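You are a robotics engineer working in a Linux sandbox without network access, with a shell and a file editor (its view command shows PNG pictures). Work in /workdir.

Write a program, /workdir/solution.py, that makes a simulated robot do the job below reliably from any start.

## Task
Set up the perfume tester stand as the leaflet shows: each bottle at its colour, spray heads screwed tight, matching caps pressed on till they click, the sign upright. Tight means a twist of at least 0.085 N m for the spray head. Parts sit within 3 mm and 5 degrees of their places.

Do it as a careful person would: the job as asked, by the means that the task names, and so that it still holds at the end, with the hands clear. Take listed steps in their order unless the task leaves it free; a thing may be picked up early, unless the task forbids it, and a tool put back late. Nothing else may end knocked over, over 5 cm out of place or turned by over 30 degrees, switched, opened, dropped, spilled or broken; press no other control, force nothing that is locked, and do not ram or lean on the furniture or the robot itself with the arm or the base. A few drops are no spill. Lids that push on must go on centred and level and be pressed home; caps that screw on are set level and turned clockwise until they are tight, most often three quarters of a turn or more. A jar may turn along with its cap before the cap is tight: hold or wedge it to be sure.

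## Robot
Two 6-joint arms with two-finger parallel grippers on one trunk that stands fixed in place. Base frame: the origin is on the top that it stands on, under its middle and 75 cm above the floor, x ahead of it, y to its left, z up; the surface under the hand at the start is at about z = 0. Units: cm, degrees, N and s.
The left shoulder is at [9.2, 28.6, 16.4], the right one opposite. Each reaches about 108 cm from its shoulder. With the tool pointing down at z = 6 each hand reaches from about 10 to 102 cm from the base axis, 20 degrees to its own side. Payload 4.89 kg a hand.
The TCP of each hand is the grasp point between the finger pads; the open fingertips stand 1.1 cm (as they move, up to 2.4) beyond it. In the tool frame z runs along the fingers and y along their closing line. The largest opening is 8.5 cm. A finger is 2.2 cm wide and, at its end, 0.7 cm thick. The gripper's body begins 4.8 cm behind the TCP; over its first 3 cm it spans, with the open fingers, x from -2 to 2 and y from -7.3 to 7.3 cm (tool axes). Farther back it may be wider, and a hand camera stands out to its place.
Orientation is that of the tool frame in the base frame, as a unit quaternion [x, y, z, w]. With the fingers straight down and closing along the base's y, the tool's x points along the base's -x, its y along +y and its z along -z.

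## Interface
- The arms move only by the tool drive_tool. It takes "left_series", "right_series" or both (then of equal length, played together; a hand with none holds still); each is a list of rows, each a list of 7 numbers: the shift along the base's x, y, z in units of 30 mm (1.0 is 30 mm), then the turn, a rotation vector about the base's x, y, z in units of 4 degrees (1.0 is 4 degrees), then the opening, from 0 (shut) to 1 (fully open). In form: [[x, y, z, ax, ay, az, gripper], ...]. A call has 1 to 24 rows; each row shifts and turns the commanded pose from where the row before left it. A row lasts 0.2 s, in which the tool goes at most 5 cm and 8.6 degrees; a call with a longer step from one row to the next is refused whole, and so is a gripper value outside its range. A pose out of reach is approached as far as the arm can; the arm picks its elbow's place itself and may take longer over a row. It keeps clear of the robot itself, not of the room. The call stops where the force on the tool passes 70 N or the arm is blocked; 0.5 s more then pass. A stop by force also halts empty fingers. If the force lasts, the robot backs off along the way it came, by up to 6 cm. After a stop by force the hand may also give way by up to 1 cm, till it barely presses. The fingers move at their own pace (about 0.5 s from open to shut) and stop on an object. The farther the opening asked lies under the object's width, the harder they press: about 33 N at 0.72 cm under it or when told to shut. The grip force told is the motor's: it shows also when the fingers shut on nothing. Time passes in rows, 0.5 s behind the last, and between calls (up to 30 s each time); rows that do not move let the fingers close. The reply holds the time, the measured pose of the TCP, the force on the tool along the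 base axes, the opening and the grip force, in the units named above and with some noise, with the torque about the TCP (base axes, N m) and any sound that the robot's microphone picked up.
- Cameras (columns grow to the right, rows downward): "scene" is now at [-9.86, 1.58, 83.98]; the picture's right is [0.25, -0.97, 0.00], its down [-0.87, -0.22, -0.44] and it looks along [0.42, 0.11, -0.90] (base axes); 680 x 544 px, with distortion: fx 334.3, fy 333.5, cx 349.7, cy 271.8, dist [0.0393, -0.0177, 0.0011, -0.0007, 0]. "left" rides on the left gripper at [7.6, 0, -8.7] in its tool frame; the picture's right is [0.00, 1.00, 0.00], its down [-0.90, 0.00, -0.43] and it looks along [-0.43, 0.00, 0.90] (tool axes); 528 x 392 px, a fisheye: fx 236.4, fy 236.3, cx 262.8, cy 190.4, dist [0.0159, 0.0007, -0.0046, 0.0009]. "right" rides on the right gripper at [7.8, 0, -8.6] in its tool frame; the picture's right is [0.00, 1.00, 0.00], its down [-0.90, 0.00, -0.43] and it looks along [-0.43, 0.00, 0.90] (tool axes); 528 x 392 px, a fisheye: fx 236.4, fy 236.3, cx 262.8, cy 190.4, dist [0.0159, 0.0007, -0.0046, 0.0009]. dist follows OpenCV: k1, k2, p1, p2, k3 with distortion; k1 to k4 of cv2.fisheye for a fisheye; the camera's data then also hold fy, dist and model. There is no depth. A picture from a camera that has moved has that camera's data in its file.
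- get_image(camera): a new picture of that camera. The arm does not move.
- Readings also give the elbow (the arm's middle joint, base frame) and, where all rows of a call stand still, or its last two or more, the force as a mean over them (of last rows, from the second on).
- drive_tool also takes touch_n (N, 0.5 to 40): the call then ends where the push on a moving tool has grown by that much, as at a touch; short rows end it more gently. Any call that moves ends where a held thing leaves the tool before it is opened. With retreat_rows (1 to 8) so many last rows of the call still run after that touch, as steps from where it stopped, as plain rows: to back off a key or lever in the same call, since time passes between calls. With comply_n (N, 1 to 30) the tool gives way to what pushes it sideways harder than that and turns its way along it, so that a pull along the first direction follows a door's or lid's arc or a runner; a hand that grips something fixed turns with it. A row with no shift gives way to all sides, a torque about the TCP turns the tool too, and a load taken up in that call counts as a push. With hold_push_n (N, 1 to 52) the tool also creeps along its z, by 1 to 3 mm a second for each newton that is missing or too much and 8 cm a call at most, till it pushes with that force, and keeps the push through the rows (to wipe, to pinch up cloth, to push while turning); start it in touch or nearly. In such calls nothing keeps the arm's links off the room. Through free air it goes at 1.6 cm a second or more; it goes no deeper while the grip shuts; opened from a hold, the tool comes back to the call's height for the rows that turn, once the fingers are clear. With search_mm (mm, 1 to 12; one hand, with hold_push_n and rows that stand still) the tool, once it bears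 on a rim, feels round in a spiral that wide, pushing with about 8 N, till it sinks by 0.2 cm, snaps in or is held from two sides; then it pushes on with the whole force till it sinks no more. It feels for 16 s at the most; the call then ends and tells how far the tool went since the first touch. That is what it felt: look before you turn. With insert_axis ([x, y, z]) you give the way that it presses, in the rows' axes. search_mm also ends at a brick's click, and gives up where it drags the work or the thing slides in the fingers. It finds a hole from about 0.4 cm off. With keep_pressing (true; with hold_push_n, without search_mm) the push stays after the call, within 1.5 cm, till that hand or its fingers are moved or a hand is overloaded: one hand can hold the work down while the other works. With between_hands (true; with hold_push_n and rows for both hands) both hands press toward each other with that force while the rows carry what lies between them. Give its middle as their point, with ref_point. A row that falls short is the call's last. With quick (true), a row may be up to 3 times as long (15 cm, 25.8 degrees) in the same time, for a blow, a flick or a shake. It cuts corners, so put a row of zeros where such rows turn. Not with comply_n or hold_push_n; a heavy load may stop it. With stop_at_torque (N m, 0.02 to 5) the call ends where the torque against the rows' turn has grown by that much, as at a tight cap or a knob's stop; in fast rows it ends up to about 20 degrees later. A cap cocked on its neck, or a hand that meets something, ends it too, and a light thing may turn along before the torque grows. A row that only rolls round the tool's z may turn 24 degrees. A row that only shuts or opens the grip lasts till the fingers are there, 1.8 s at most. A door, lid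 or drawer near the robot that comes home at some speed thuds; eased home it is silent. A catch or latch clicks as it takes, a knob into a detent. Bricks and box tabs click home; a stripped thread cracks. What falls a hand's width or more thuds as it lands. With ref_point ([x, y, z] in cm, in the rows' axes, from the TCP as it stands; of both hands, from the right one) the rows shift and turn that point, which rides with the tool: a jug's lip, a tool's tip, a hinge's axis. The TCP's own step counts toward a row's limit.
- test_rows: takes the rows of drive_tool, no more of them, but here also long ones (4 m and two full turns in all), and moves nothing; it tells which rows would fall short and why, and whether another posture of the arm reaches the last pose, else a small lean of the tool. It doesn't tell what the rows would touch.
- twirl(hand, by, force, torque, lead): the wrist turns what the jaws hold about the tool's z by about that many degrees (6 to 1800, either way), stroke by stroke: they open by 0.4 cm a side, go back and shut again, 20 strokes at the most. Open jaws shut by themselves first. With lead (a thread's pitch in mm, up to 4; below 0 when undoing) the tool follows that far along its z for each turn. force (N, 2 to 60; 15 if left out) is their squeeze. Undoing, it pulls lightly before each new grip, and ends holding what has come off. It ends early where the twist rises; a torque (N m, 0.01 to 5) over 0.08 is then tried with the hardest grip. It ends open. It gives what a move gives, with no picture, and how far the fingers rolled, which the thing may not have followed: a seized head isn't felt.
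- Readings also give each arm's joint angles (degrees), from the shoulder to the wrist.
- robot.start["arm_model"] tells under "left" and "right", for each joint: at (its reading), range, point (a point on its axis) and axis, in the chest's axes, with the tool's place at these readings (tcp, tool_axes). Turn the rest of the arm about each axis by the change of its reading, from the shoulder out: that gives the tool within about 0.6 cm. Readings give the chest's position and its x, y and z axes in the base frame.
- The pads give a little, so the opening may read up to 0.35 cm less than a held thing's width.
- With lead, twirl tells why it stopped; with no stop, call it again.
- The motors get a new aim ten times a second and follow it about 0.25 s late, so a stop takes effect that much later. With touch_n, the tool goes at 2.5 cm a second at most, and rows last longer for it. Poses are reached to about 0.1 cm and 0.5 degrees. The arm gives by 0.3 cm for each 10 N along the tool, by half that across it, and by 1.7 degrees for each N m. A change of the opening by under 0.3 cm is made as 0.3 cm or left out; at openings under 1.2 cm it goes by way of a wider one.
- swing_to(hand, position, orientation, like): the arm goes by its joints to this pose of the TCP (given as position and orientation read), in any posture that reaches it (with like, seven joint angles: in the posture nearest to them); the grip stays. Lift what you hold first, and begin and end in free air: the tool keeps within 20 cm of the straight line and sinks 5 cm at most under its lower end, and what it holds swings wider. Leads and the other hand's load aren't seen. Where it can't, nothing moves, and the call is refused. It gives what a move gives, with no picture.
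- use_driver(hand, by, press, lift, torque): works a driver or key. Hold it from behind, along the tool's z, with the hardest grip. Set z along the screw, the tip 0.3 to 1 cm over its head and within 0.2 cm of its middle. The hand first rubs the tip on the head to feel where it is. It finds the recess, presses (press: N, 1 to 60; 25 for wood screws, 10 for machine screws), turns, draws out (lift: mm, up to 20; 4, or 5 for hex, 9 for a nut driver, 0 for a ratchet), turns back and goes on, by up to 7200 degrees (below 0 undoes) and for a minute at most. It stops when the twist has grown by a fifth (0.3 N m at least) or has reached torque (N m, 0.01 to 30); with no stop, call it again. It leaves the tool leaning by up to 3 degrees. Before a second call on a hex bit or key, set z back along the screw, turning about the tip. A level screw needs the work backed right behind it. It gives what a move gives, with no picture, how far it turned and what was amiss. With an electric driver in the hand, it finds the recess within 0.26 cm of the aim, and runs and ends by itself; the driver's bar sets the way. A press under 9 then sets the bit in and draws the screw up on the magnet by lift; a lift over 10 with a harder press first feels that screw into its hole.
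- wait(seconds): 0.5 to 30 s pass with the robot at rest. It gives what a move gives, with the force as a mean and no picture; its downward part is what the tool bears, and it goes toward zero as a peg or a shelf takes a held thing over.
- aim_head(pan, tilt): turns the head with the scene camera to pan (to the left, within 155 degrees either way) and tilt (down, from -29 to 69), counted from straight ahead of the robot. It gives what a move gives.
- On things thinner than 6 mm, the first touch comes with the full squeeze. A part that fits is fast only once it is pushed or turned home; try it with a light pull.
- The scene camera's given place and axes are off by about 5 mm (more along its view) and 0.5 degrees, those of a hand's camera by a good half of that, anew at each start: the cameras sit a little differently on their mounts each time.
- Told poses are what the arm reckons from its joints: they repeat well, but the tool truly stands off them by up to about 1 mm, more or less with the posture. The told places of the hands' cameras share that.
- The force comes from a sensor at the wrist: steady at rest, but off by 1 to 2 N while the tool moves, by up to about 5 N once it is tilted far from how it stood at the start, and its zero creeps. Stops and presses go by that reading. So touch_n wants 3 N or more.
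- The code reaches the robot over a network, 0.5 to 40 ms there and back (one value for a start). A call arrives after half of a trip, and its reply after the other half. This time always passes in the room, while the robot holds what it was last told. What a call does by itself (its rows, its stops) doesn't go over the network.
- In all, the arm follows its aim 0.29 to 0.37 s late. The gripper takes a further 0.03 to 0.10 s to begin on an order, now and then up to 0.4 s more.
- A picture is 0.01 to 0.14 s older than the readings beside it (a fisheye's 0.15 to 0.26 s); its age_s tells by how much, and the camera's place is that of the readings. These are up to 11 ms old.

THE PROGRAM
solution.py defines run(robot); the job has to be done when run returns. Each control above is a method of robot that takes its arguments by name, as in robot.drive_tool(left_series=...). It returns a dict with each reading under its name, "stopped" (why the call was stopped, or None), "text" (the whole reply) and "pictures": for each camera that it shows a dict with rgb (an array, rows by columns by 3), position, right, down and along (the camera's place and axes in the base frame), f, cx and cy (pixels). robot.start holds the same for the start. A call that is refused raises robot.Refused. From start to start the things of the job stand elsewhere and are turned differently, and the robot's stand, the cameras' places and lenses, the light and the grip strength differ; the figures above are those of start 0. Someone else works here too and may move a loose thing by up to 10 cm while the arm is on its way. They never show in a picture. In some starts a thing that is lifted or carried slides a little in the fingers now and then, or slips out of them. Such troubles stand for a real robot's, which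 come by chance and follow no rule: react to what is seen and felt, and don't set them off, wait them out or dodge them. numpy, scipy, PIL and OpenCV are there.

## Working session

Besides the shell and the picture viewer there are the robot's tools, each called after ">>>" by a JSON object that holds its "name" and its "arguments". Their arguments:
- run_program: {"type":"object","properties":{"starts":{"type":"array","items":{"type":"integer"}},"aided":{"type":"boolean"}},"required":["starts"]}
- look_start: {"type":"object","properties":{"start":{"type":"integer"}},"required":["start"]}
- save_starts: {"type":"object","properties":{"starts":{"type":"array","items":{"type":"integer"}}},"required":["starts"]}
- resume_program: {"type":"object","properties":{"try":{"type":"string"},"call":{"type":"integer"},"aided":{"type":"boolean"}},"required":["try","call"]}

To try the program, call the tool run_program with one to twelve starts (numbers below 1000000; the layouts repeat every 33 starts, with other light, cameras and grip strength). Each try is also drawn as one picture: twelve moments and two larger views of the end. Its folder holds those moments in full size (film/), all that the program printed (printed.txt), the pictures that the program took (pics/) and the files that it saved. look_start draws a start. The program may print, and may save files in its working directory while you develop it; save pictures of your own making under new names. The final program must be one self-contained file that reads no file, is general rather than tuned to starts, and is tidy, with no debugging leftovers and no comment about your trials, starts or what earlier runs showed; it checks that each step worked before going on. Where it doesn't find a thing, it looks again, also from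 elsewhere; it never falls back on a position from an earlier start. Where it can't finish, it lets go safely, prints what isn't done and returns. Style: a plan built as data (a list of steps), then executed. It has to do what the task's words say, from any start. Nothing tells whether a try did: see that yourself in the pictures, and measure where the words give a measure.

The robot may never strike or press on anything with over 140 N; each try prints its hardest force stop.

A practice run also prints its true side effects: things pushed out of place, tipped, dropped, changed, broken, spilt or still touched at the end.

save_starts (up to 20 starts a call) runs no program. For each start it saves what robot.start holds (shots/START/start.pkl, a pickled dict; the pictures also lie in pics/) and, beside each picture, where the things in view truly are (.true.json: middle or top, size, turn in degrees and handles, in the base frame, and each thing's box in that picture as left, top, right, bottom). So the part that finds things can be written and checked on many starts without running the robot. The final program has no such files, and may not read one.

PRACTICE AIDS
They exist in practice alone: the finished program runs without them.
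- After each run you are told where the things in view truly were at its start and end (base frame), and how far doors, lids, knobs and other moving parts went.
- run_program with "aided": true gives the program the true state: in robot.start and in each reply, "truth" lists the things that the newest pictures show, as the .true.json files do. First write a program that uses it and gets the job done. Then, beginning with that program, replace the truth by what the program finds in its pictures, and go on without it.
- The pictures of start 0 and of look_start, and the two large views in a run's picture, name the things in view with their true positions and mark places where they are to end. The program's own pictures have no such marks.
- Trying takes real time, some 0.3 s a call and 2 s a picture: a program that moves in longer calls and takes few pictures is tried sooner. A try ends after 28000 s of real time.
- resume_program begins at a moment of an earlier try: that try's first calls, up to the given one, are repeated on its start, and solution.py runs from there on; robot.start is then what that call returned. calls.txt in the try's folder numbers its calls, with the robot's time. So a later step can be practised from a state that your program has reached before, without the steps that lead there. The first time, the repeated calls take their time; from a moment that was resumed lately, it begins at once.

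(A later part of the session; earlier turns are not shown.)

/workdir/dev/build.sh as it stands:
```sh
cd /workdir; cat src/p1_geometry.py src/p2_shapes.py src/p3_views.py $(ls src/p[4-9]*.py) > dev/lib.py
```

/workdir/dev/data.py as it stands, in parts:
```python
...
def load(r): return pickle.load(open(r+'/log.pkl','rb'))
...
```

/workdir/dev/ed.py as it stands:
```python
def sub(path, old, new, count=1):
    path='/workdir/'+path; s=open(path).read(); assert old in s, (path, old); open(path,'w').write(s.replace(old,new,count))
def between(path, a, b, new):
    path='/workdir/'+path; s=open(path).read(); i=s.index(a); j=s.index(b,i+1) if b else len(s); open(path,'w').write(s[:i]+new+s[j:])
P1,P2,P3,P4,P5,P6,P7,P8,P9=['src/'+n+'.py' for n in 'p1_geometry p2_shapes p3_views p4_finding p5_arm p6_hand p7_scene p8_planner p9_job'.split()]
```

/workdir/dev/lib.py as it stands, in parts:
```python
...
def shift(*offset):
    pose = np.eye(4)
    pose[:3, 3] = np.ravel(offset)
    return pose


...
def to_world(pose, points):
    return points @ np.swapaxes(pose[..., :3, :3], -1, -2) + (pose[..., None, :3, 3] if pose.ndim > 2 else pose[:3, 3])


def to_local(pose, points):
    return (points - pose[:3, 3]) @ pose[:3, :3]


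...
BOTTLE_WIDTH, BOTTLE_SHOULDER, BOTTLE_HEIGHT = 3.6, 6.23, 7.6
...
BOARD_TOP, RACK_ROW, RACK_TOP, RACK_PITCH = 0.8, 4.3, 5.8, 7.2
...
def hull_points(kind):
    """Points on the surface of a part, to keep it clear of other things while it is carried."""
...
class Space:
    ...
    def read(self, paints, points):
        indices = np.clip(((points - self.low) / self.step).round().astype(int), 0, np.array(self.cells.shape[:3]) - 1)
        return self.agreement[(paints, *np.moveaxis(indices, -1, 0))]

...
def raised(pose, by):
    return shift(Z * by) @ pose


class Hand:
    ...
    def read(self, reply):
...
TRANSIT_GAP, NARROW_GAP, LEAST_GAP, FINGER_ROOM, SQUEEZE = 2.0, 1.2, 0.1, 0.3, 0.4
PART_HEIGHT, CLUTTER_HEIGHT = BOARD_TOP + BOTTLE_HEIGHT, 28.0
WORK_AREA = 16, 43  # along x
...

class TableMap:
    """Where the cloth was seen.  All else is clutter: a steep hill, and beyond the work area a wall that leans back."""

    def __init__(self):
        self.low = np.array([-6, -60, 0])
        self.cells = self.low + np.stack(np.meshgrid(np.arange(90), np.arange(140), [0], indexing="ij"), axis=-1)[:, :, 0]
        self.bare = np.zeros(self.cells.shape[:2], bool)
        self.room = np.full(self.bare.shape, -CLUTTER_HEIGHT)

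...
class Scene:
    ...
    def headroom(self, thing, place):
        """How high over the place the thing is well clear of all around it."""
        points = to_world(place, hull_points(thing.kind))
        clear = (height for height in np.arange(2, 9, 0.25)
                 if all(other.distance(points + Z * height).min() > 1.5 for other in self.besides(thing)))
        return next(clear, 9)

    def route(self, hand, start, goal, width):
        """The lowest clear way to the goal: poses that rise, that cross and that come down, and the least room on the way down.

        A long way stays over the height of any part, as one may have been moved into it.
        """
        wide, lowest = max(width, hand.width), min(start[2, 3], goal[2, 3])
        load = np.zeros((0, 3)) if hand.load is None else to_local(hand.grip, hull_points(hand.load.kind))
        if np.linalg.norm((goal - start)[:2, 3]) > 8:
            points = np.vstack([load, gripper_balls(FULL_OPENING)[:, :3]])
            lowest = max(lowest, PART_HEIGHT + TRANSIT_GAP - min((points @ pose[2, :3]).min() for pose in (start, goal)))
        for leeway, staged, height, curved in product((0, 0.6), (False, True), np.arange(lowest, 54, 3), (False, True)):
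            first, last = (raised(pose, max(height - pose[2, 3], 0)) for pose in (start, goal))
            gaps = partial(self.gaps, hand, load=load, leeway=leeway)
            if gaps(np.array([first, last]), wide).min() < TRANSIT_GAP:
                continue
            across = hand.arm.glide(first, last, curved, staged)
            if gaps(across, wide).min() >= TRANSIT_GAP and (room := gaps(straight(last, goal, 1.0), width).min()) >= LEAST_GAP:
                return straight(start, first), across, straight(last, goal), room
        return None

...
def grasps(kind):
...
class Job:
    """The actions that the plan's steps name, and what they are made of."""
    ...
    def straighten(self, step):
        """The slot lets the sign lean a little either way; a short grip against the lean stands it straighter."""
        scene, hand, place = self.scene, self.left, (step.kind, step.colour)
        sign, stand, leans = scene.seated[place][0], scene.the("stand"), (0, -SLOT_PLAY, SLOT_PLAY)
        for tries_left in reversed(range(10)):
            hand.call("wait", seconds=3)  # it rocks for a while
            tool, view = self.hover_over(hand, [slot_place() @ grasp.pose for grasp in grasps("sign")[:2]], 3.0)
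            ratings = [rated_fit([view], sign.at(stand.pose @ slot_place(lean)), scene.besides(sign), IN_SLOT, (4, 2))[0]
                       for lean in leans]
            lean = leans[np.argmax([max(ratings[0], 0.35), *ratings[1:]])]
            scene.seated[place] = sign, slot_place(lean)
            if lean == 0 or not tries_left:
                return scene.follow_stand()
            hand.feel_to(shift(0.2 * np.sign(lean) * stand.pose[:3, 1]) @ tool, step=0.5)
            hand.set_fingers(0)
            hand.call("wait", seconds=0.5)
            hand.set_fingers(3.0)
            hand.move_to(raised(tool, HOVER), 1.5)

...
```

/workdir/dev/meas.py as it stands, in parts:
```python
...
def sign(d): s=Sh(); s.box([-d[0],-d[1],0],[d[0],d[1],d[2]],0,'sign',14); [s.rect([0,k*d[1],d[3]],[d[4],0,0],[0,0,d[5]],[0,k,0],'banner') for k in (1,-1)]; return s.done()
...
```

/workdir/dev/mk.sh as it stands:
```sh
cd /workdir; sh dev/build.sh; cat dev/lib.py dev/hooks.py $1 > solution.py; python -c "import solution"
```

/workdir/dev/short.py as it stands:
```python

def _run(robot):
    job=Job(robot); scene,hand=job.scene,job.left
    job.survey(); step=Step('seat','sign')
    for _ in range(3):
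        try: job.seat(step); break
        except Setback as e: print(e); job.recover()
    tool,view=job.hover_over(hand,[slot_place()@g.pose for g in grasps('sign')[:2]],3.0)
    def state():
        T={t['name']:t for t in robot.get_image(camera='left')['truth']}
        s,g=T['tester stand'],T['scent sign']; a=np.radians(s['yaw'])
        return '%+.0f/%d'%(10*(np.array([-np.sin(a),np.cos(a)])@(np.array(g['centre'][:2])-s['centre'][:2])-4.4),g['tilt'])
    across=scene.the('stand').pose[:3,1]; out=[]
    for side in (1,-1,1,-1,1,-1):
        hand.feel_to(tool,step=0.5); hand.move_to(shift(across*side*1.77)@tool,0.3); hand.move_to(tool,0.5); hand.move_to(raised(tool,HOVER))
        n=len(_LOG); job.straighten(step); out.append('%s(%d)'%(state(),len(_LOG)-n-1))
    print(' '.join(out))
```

```bash
cd /workdir; sed -n 1,34p runs/036_start194/trace.txt | cut -c1-150; echo; grep "lean" runs/036_start201/trace.txt | tail -30 | awk '{printf "%s %s %s | ", $1,$3,$4; if (NR%3==0) print ""}'; for d in runs/029_* runs/03[013-6]_*; do n=$(awk '/## seat the sign/{f=1} /## straighten/{f=0} f' $d/trace.txt | grep -c "hold_push_n"); echo -n "$n "; done
```

```text
## surveyed t62/w87 v 10 missing [] sign 1 seated 0
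## seat the sign t62/w87
   v10 sign d [-0.04  0.03  0.  ] 0.2 s0.76 err [ 0.08  0.07 -0.07]
  take left sign(40.58,31.07,8.23|4) lean 4/0 w0.5 o1.9 g[ 0.   0.  14.4]
   v11 grip sign d [-0.    0.05  0.  ] [0.4 0.  0.1] s0.38 err [ 0.08 -0.01  1.65]
   v11 stand d [-0.    0.05  0.  ] 0.1 s0.91 err [0.03 0.15 0.  ]
   . 106.7 {'hold_push_n': 12} z17.68 F [-2.2, 6.2, 12.9]
   . 113.2 {'touch_n': 10} z17.87 F [0.1, -0.3, 0.4] row 18 (left): touch was asked; the commanded pose now lies 
   . 114.4 {'touch_n': 8} z17.86 F [0.4, 0.1, 0.5] row 3 (left): touch was asked; the commanded pose now lies o
   . 115.8 {'touch_n': 8} z17.82 F [1.5, 0.2, 1.8] row 4 (left): touch was asked; the commanded pose now lies o
   v12 grip sign d [-0.    0.01 -0.  ] [ 0.1 -0.  -0.1] s0.34 err [-0.    0.09  1.98]
   v12 stand d [ 0.   -0.05  0.  ] 0.1 s0.92 err [0.03 0.1  0.  ]
   . 122.8 {'touch_n': 4} z17.93 F [-0.4, 1.3, 0.2] row 8 (left): touch was asked; the commanded pose now lies o
   . 124.7 {'hold_push_n': 12} z17.88 F [-1.3, 6.8, 12.0]
   . 132.8 {'touch_n': 8} z17.97 F [-0.1, -0.2, -0.3] row 3 (left): touch was asked; the commanded pose now lies o
   . 134.2 {'touch_n': 8} z17.94 F [1.6, 0.7, 1.8] row 4 (left): touch was asked; the commanded pose now lies o
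   v13 grip sign d [-0. -0.  0.] [-0.  0. -0.] s0.42 err [0.02 0.08 1.88]
   v13 stand d [0.01 0.01 0.  ] 0.0 s0.92 err [0.04 0.11 0.  ]
   . 141.4 {'touch_n': 4} z17.98 F [-0.1, 1.3, 0.4] row 8 (left): touch was asked; the commanded pose now lies o
   . 143.3 {'hold_push_n': 12} z17.96 F [-1.6, 6.8, 12.2]
   . 151.5 {'touch_n': 8} z17.92 F [0.2, 0.1, 0.7] row 3 (left): touch was asked; the commanded pose now lies o
   . 152.9 {'touch_n': 8} z17.90 F [1.1, 0.5, 0.9] row 4 (left): touch was asked; the commanded pose now lies o
the sign won't go into its place
   v14 grip sign d [-0.  0. -0.] [0.  0.  0.1] s0.44 err [-0.02 -0.09  1.81]
   v14 board d [-0.04  0.02  0.  ] 0.1 s0.71 err [0.02 0.1  0.  ]
   . 164.6 {'touch_n': 4} z18.62 F [-1.5, -0.5, -0.7] row 3 (left): touch was asked; the commanded pose now lies o
   . 166.5 {'hold_push_n': 12} z17.10 F [-2.3, -0.6, 0.4]
   . 173.6 {'touch_n': 10} z17.26 F [-0.4, 0.6, 0.2] row 19 (left): touch was asked; the commanded pose now lies 
   . 174.7 {'touch_n': 8} z17.18 F [-0.3, 0.7, 0.3] row 3 (left): touch was asked; the commanded pose now lies o
   . 176.1 {'touch_n': 8} z17.14 F [0.1, 2.4, 1.3] row 4 (left): touch was asked; the commanded pose now lies o
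   v15 grip sign d [-0.   -0.01  0.  ] [-0.1 -0.   0. ] s0.42 err [0.04 0.09 1.71]
   v15 board d [0.03 0.02 0.  ] 0.1 s0.76 err [0.05 0.13 0.  ]
   . 182.1 {'touch_n': 4} z18.76 F [-0.2, -0.2, 1.4] row 3 (left): touch was asked; the commanded pose now lies o
   . 184.0 {'hold_push_n': 12} z18.76 F [-0.7, 0.0, 13.2]

v26 0.0 s0.46 | v26 2.2 s0.24 | v26 2.2 s0.69 | 
v27 0.0 s0.41 | v27 2.2 s0.16 | v27 2.2 s0.67 | 
v28 0.0 s0.32 | v28 2.4 s0.48 | v28 2.3 s0.13 | 
v29 0.1 s0.42 | v29 2.2 s0.18 | v29 2.2 s0.69 | 
v30 0.0 s0.15 | v30 2.2 s0.35 | v30 2.3 s0.07 | 
v31 0.0 s0.35 | v31 2.4 s0.53 | v31 2.3 s0.06 | 
v32 0.0 s0.34 | v32 2.4 s0.47 | v32 2.3 s0.09 | 
v33 0.1 s0.45 | v33 2.2 s0.24 | v33 2.3 s0.68 | 
v34 0.0 s0.41 | v34 2.2 s0.18 | v34 2.2 s0.71 | 
v35 0.1 s0.37 | v35 2.2 s0.12 | v35 2.3 s0.70 | 
1 1 1 1 1 0 1 1 0 1 1 1 1 0 0 1 1 1 1 1 1 1 1 1 1 1 1 1 1 1 1 1 1 1 1 1 1 1 1 1 1 1 6 1 1 
```

```bash
cd /workdir/dev; python - <<'EOF'
from ed import *
sub(P7,'''class TableMap:''','''def carried_points(kind):
    """The hull of a load.  The sign's reaches further down, as the camera can't see it slide in the fingers."""
    points = hull_points(kind)
    return np.vstack([points, points[points[:, 2] < 2] - Z * SIGN_SAG]) if kind == "sign" else points


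class TableMap:''')
sub(P7,'''PART_HEIGHT, CLUTTER_HEIGHT = BOARD_TOP + BOTTLE_HEIGHT, 28.0''','''PART_HEIGHT, CLUTTER_HEIGHT, SIGN_SAG = BOARD_TOP + BOTTLE_HEIGHT, 28.0, 1.8''')
sub(P7,'points = to_world(place, hull_points(thing.kind))\n        clear','points = to_world(place, carried_points(thing.kind))\n        clear')
sub(P7,'to_local(hand.grip, hull_points(hand.load.kind))','to_local(hand.grip, carried_points(hand.load.kind))')
sub(P9,'for tries_left in reversed(range(10)):','for against in (0.2, 0.1, 0.3, 0, 0.2, -0.1, 0.1, 0.3, 0, None):')
sub(P9,'if lean == 0 or not tries_left:','if lean == 0 or against is None:')
sub(P9,'shift(0.2 * np.sign(lean)','shift(against * np.sign(lean)')
s=open('short.py').read()
s=s.replace('for side in (1,-1,1,-1,1,-1)','for side in (1,-1,1,-1)')
s+='''
for g in grasps('sign'): g.pose=raised(g.pose,1.8)
_pick=Job.pick
def _slid_pick(self,hand,thing,onward):
    _pick(self,hand,thing,onward)
    for g in grasps('sign'): g.pose=raised(g.pose,-1.8)
    Job.pick=_pick; hand.grip=raised(hand.grip,-1.8); hand.read(hand.reply)
Job.pick=_slid_pick
'''
open('short.py','w').write(s)
EOF
cd ..; sh dev/mk.sh dev/short.py; grep -n "PART_HEIGHT\|lowest" src/p7*.py | head
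```

```text
4:PART_HEIGHT, CLUTTER_HEIGHT, SIGN_SAG = BOARD_TOP + BOTTLE_HEIGHT, 28.0, 1.8
164:        """The lowest clear way to the goal: poses that rise, that cross and that come down, and the least room on the way down.
168:        wide, lowest = max(width, hand.width), min(start[2, 3], goal[2, 3])
172:            lowest = max(lowest, PART_HEIGHT + TRANSIT_GAP - min((points @ pose[2, :3]).min() for pose in (start, goal)))
173:        for leeway, staged, height, curved in product((0, 0.6), (False, True), np.arange(lowest, 54, 3), (False, True)):
```

>>> {"name": "run_program", "arguments": {"starts": [194,201,215], "aided": true}}

```text
start 194: the program ran to its end; ended at 298 s after 168 calls; force stops 0; side effects: none; picture: runs/037_start194/film.png
truly, at the start (base frame, cm): tester stand middle [26.4, -10.9, 1.8], turned -159.0 degrees; pink rose tester middle [28.0, 20.4, 4.6], turned -90.0 degrees; yellow lemon tester middle [25.9, 41.2, 4.1], turned -54.0 degrees; blue ocean tester middle [28.0, 13.2, 4.6], turned -90.0 degrees; green mint tester middle [28.0, 27.6, 4.6], turned -90.0 degrees; scent sign middle [40.5, 31.0, 8.3], turned -90.0 degrees; spray head middle [34.8, 34.8, 5.0], turned -90.0 degrees; pink tester cap middle [22.8, 28.4, 2.7], turned 89.0 degrees; spray head middle [34.8, 27.6, 5.0], turned -90.0 degrees; yellow tester cap middle [21.5, 10.2, 2.7], turned -71.0 degrees; spray head middle [34.8, 20.4, 5.0], turned -90.0 degrees; blue tester cap middle [21.3, 34.8, 2.7], turned -90.0 degrees; spray head middle [31.2, 5.5, 1.2], turned 45.0 degrees; green tester cap middle [21.3, 20.4, 2.7], turned -90.0 degrees; tester stand leaflet middle [54.7, 16.0, 13.3], turned -91.0 degrees; tester parts board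 middle [30.5, 24.0, 2.9], turned -90.0 degrees
truly, at the end (base frame, cm): tester stand middle [26.4, -10.9, 1.8], turned -159.0 degrees; pink rose tester middle [28.0, 20.4, 4.6], turned -90.0 degrees; yellow lemon tester middle [25.9, 41.2, 4.1], turned -54.0 degrees; blue ocean tester middle [28.0, 13.2, 4.6], turned -90.0 degrees; green mint tester middle [28.0, 27.6, 4.6], turned -90.0 degrees; scent sign middle [28.0, -15.1, 9.1], turned -159.0 degrees; spray head middle [34.8, 34.8, 5.0], turned -90.0 degrees; pink tester cap middle [22.8, 28.4, 2.7], turned 89.0 degrees; spray head middle [34.8, 27.6, 5.0], turned -90.0 degrees; yellow tester cap middle [21.5, 10.2, 2.7], turned -71.0 degrees; spray head middle [34.8, 20.4, 5.0], turned -90.0 degrees; blue tester cap middle [21.3, 34.8, 2.7], turned -90.0 degrees; spray head middle [31.2, 5.5, 1.2], turned 45.0 degrees; green tester cap middle [21.3, 20.4, 2.7], turned -90.0 degrees; bagged beige trousers middle [35.2, -47.3, 2.9], turned -103.0 degrees; open laundry bag middle [36.5, -47.7, 2.1]
truly, parts that move: perfume bottle trigger turns from 0 (shut) to 16 (open) degrees: -0 at the start, -0 to -0 on the way, -0 at the end
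+0/0(4) +1/1(1) -2/1(1) +1/1(1)
END t298/w314

start 201: the program ran to its end; ended at 243 s after 138 calls; force stops 0; side effects: none; picture: runs/037_start201/film.png
truly, at the start (base frame, cm): tester stand middle [29.3, -9.6, 1.8], turned -55.0 degrees; pink rose tester middle [28.0, 20.4, 4.6], turned -90.0 degrees; yellow lemon tester middle [28.0, 34.8, 4.6], turned -90.0 degrees; blue ocean tester middle [28.0, 13.2, 4.6], turned -90.0 degrees; green mint tester middle [30.0, 28.8, 4.6], turned 28.0 degrees; scent sign middle [40.5, 31.0, 8.3], turned -90.0 degrees; spray head middle [34.5, 41.2, 1.1], turned -37.0 degrees; pink tester cap middle [21.3, 27.6, 2.7], turned -90.0 degrees; spray head middle [34.8, 27.6, 5.0], turned -90.0 degrees; yellow tester cap middle [21.3, 13.2, 2.7], turned -90.0 degrees; spray head middle [37.7, 18.3, 2.0], turned 169.0 degrees; blue tester cap middle [25.3, 40.1, 1.9], turned -107.0 degrees; spray head middle [38.2, 13.5, 2.0], turned 169.0 degrees; green tester cap middle [20.2, 21.8, 2.7], turned 162.0 degrees; perfume bottle trigger middle [66.2, -13.8, 2.9], turned to -0.0 degrees (shut 0.0, open 16.0); tester stand leaflet middle [56.0, 15.0, 13.3], turned -90.0 degrees
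truly, at the end (base frame, cm): tester stand middle [29.3, -9.6, 1.8], turned -55.0 degrees; pink rose tester middle [28.0, 20.4, 4.6], turned -90.0 degrees; yellow lemon tester middle [28.0, 34.8, 4.6], turned -90.0 degrees; blue ocean tester middle [28.0, 13.2, 4.6], turned -90.0 degrees; green mint tester middle [30.0, 28.8, 4.6], turned 28.0 degrees; scent sign middle [33.1, -7.0, 9.1], turned -55.0 degrees; spray head middle [34.5, 41.2, 1.1], turned -37.0 degrees; pink tester cap middle [21.3, 27.6, 2.7], turned -90.0 degrees; spray head middle [34.8, 27.6, 5.0], turned -90.0 degrees; yellow tester cap middle [21.3, 13.2, 2.7], turned -90.0 degrees; spray head middle [37.7, 18.3, 2.0], turned 169.0 degrees; blue tester cap middle [25.3, 40.1, 1.9], turned -107.0 degrees; spray head middle [38.2, 13.5, 2.0], turned 169.0 degrees; green tester cap middle [20.2, 21.8, 2.7], turned 162.0 degrees; tester stand leaflet middle [56.0, 15.0, 13.3], turned -90.0 degrees; tester parts board middle [30.5, 24.0, 2.9], turned -90.0 degrees
truly, parts that move: perfume bottle trigger turns from 0 (shut) to 16 (open) degrees: -0 at the start, -0 to -0 on the way, -0 at the end
+1/0(1) +2/1(1) +1/0(2) +2/1(1)
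END t243/w261

start 215: the program ran to its end; ended at 243 s after 139 calls; force stops 0; side effects: none; picture: runs/037_start215/film.png
truly, at the start (base frame, cm): tester stand middle [31.7, -8.1, 1.8], turned -52.0 degrees; pink rose tester middle [28.0, 20.4, 4.6], turned -90.0 degrees; yellow lemon tester middle [28.3, 44.6, 1.8], turned -169.0 degrees; blue ocean tester middle [28.0, 11.5, 4.6], turned 159.0 degrees; green mint tester middle [25.6, 27.2, 4.6], turned -25.0 degrees; scent sign middle [40.5, 31.0, 8.3], turned -90.0 degrees; spray head middle [36.0, 40.3, 1.2], turned -149.0 degrees; pink tester cap middle [21.7, 34.0, 2.7], turned 6.0 degrees; spray head middle [36.5, 30.6, 5.0], turned 146.0 degrees; yellow tester cap middle [19.1, 13.6, 2.7], turned -1.0 degrees; spray head middle [34.8, 20.4, 5.0], turned -90.0 degrees; blue tester cap middle [21.2, 43.0, 1.6], turned 163.0 degrees; spray head middle [37.5, 13.6, 2.0], turned -176.0 degrees; green tester cap middle [21.3, 20.4, 2.7], turned -90.0 degrees; perfume bottle trigger middle [66.2, -13.8, 2.9], turned to -0.0 degrees (shut 0.0, open 16.0); tester stand leaflet middle [56.0, 15.0, 13.3], turned -90.0 degrees
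truly, at the end (base frame, cm): tester stand middle [31.7, -8.1, 1.8], turned -52.0 degrees; pink rose tester middle [28.0, 20.4, 4.6], turned -90.0 degrees; yellow lemon tester middle [28.3, 44.6, 1.8], turned -169.0 degrees; blue ocean tester middle [28.0, 11.5, 4.6], turned 159.0 degrees; green mint tester middle [25.6, 27.2, 4.6], turned -25.0 degrees; scent sign middle [35.3, -5.4, 9.1], turned -52.0 degrees; spray head middle [36.0, 40.3, 1.2], turned -149.0 degrees; pink tester cap middle [21.7, 34.0, 2.7], turned 6.0 degrees; spray head middle [36.5, 30.6, 5.0], turned 146.0 degrees; yellow tester cap middle [19.1, 13.6, 2.7], turned -1.0 degrees; spray head middle [34.8, 20.4, 5.0], turned -90.0 degrees; blue tester cap middle [21.2, 43.0, 1.6], turned 163.0 degrees; spray head middle [37.5, 13.6, 2.0], turned -176.0 degrees; green tester cap middle [21.3, 20.4, 2.7], turned -90.0 degrees; tester stand leaflet middle [56.0, 15.0, 13.3], turned -90.0 degrees; tester parts board middle [30.5, 24.0, 2.9], turned -90.0 degrees
truly, parts that move: perfume bottle trigger turns from 0 (shut) to 16 (open) degrees: -0 at the start, -0 to -0 on the way, -0 at the end
-3/1(1) -1/1(2) -1/1(1) +1/1(1)
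END t243/w259
```

```bash
cd /workdir; sh dev/build.sh; cp dev/lib.py solution.py; cp dev/lib.py dev/final_v2.py; python -c "import solution"; grep -c "crack" runs/03[01]_*/trace.txt | grep -v ":0"; grep -nE "truth|pickle|open\(|print\(" solution.py; awk 'length($0)>128' solution.py | wc -l
```

```text
1934:            print(f"{step}: {setback}")
1941:    print("Not done: " + ", ".join(undone) if undone else "The tester stand is set up.")
0
```

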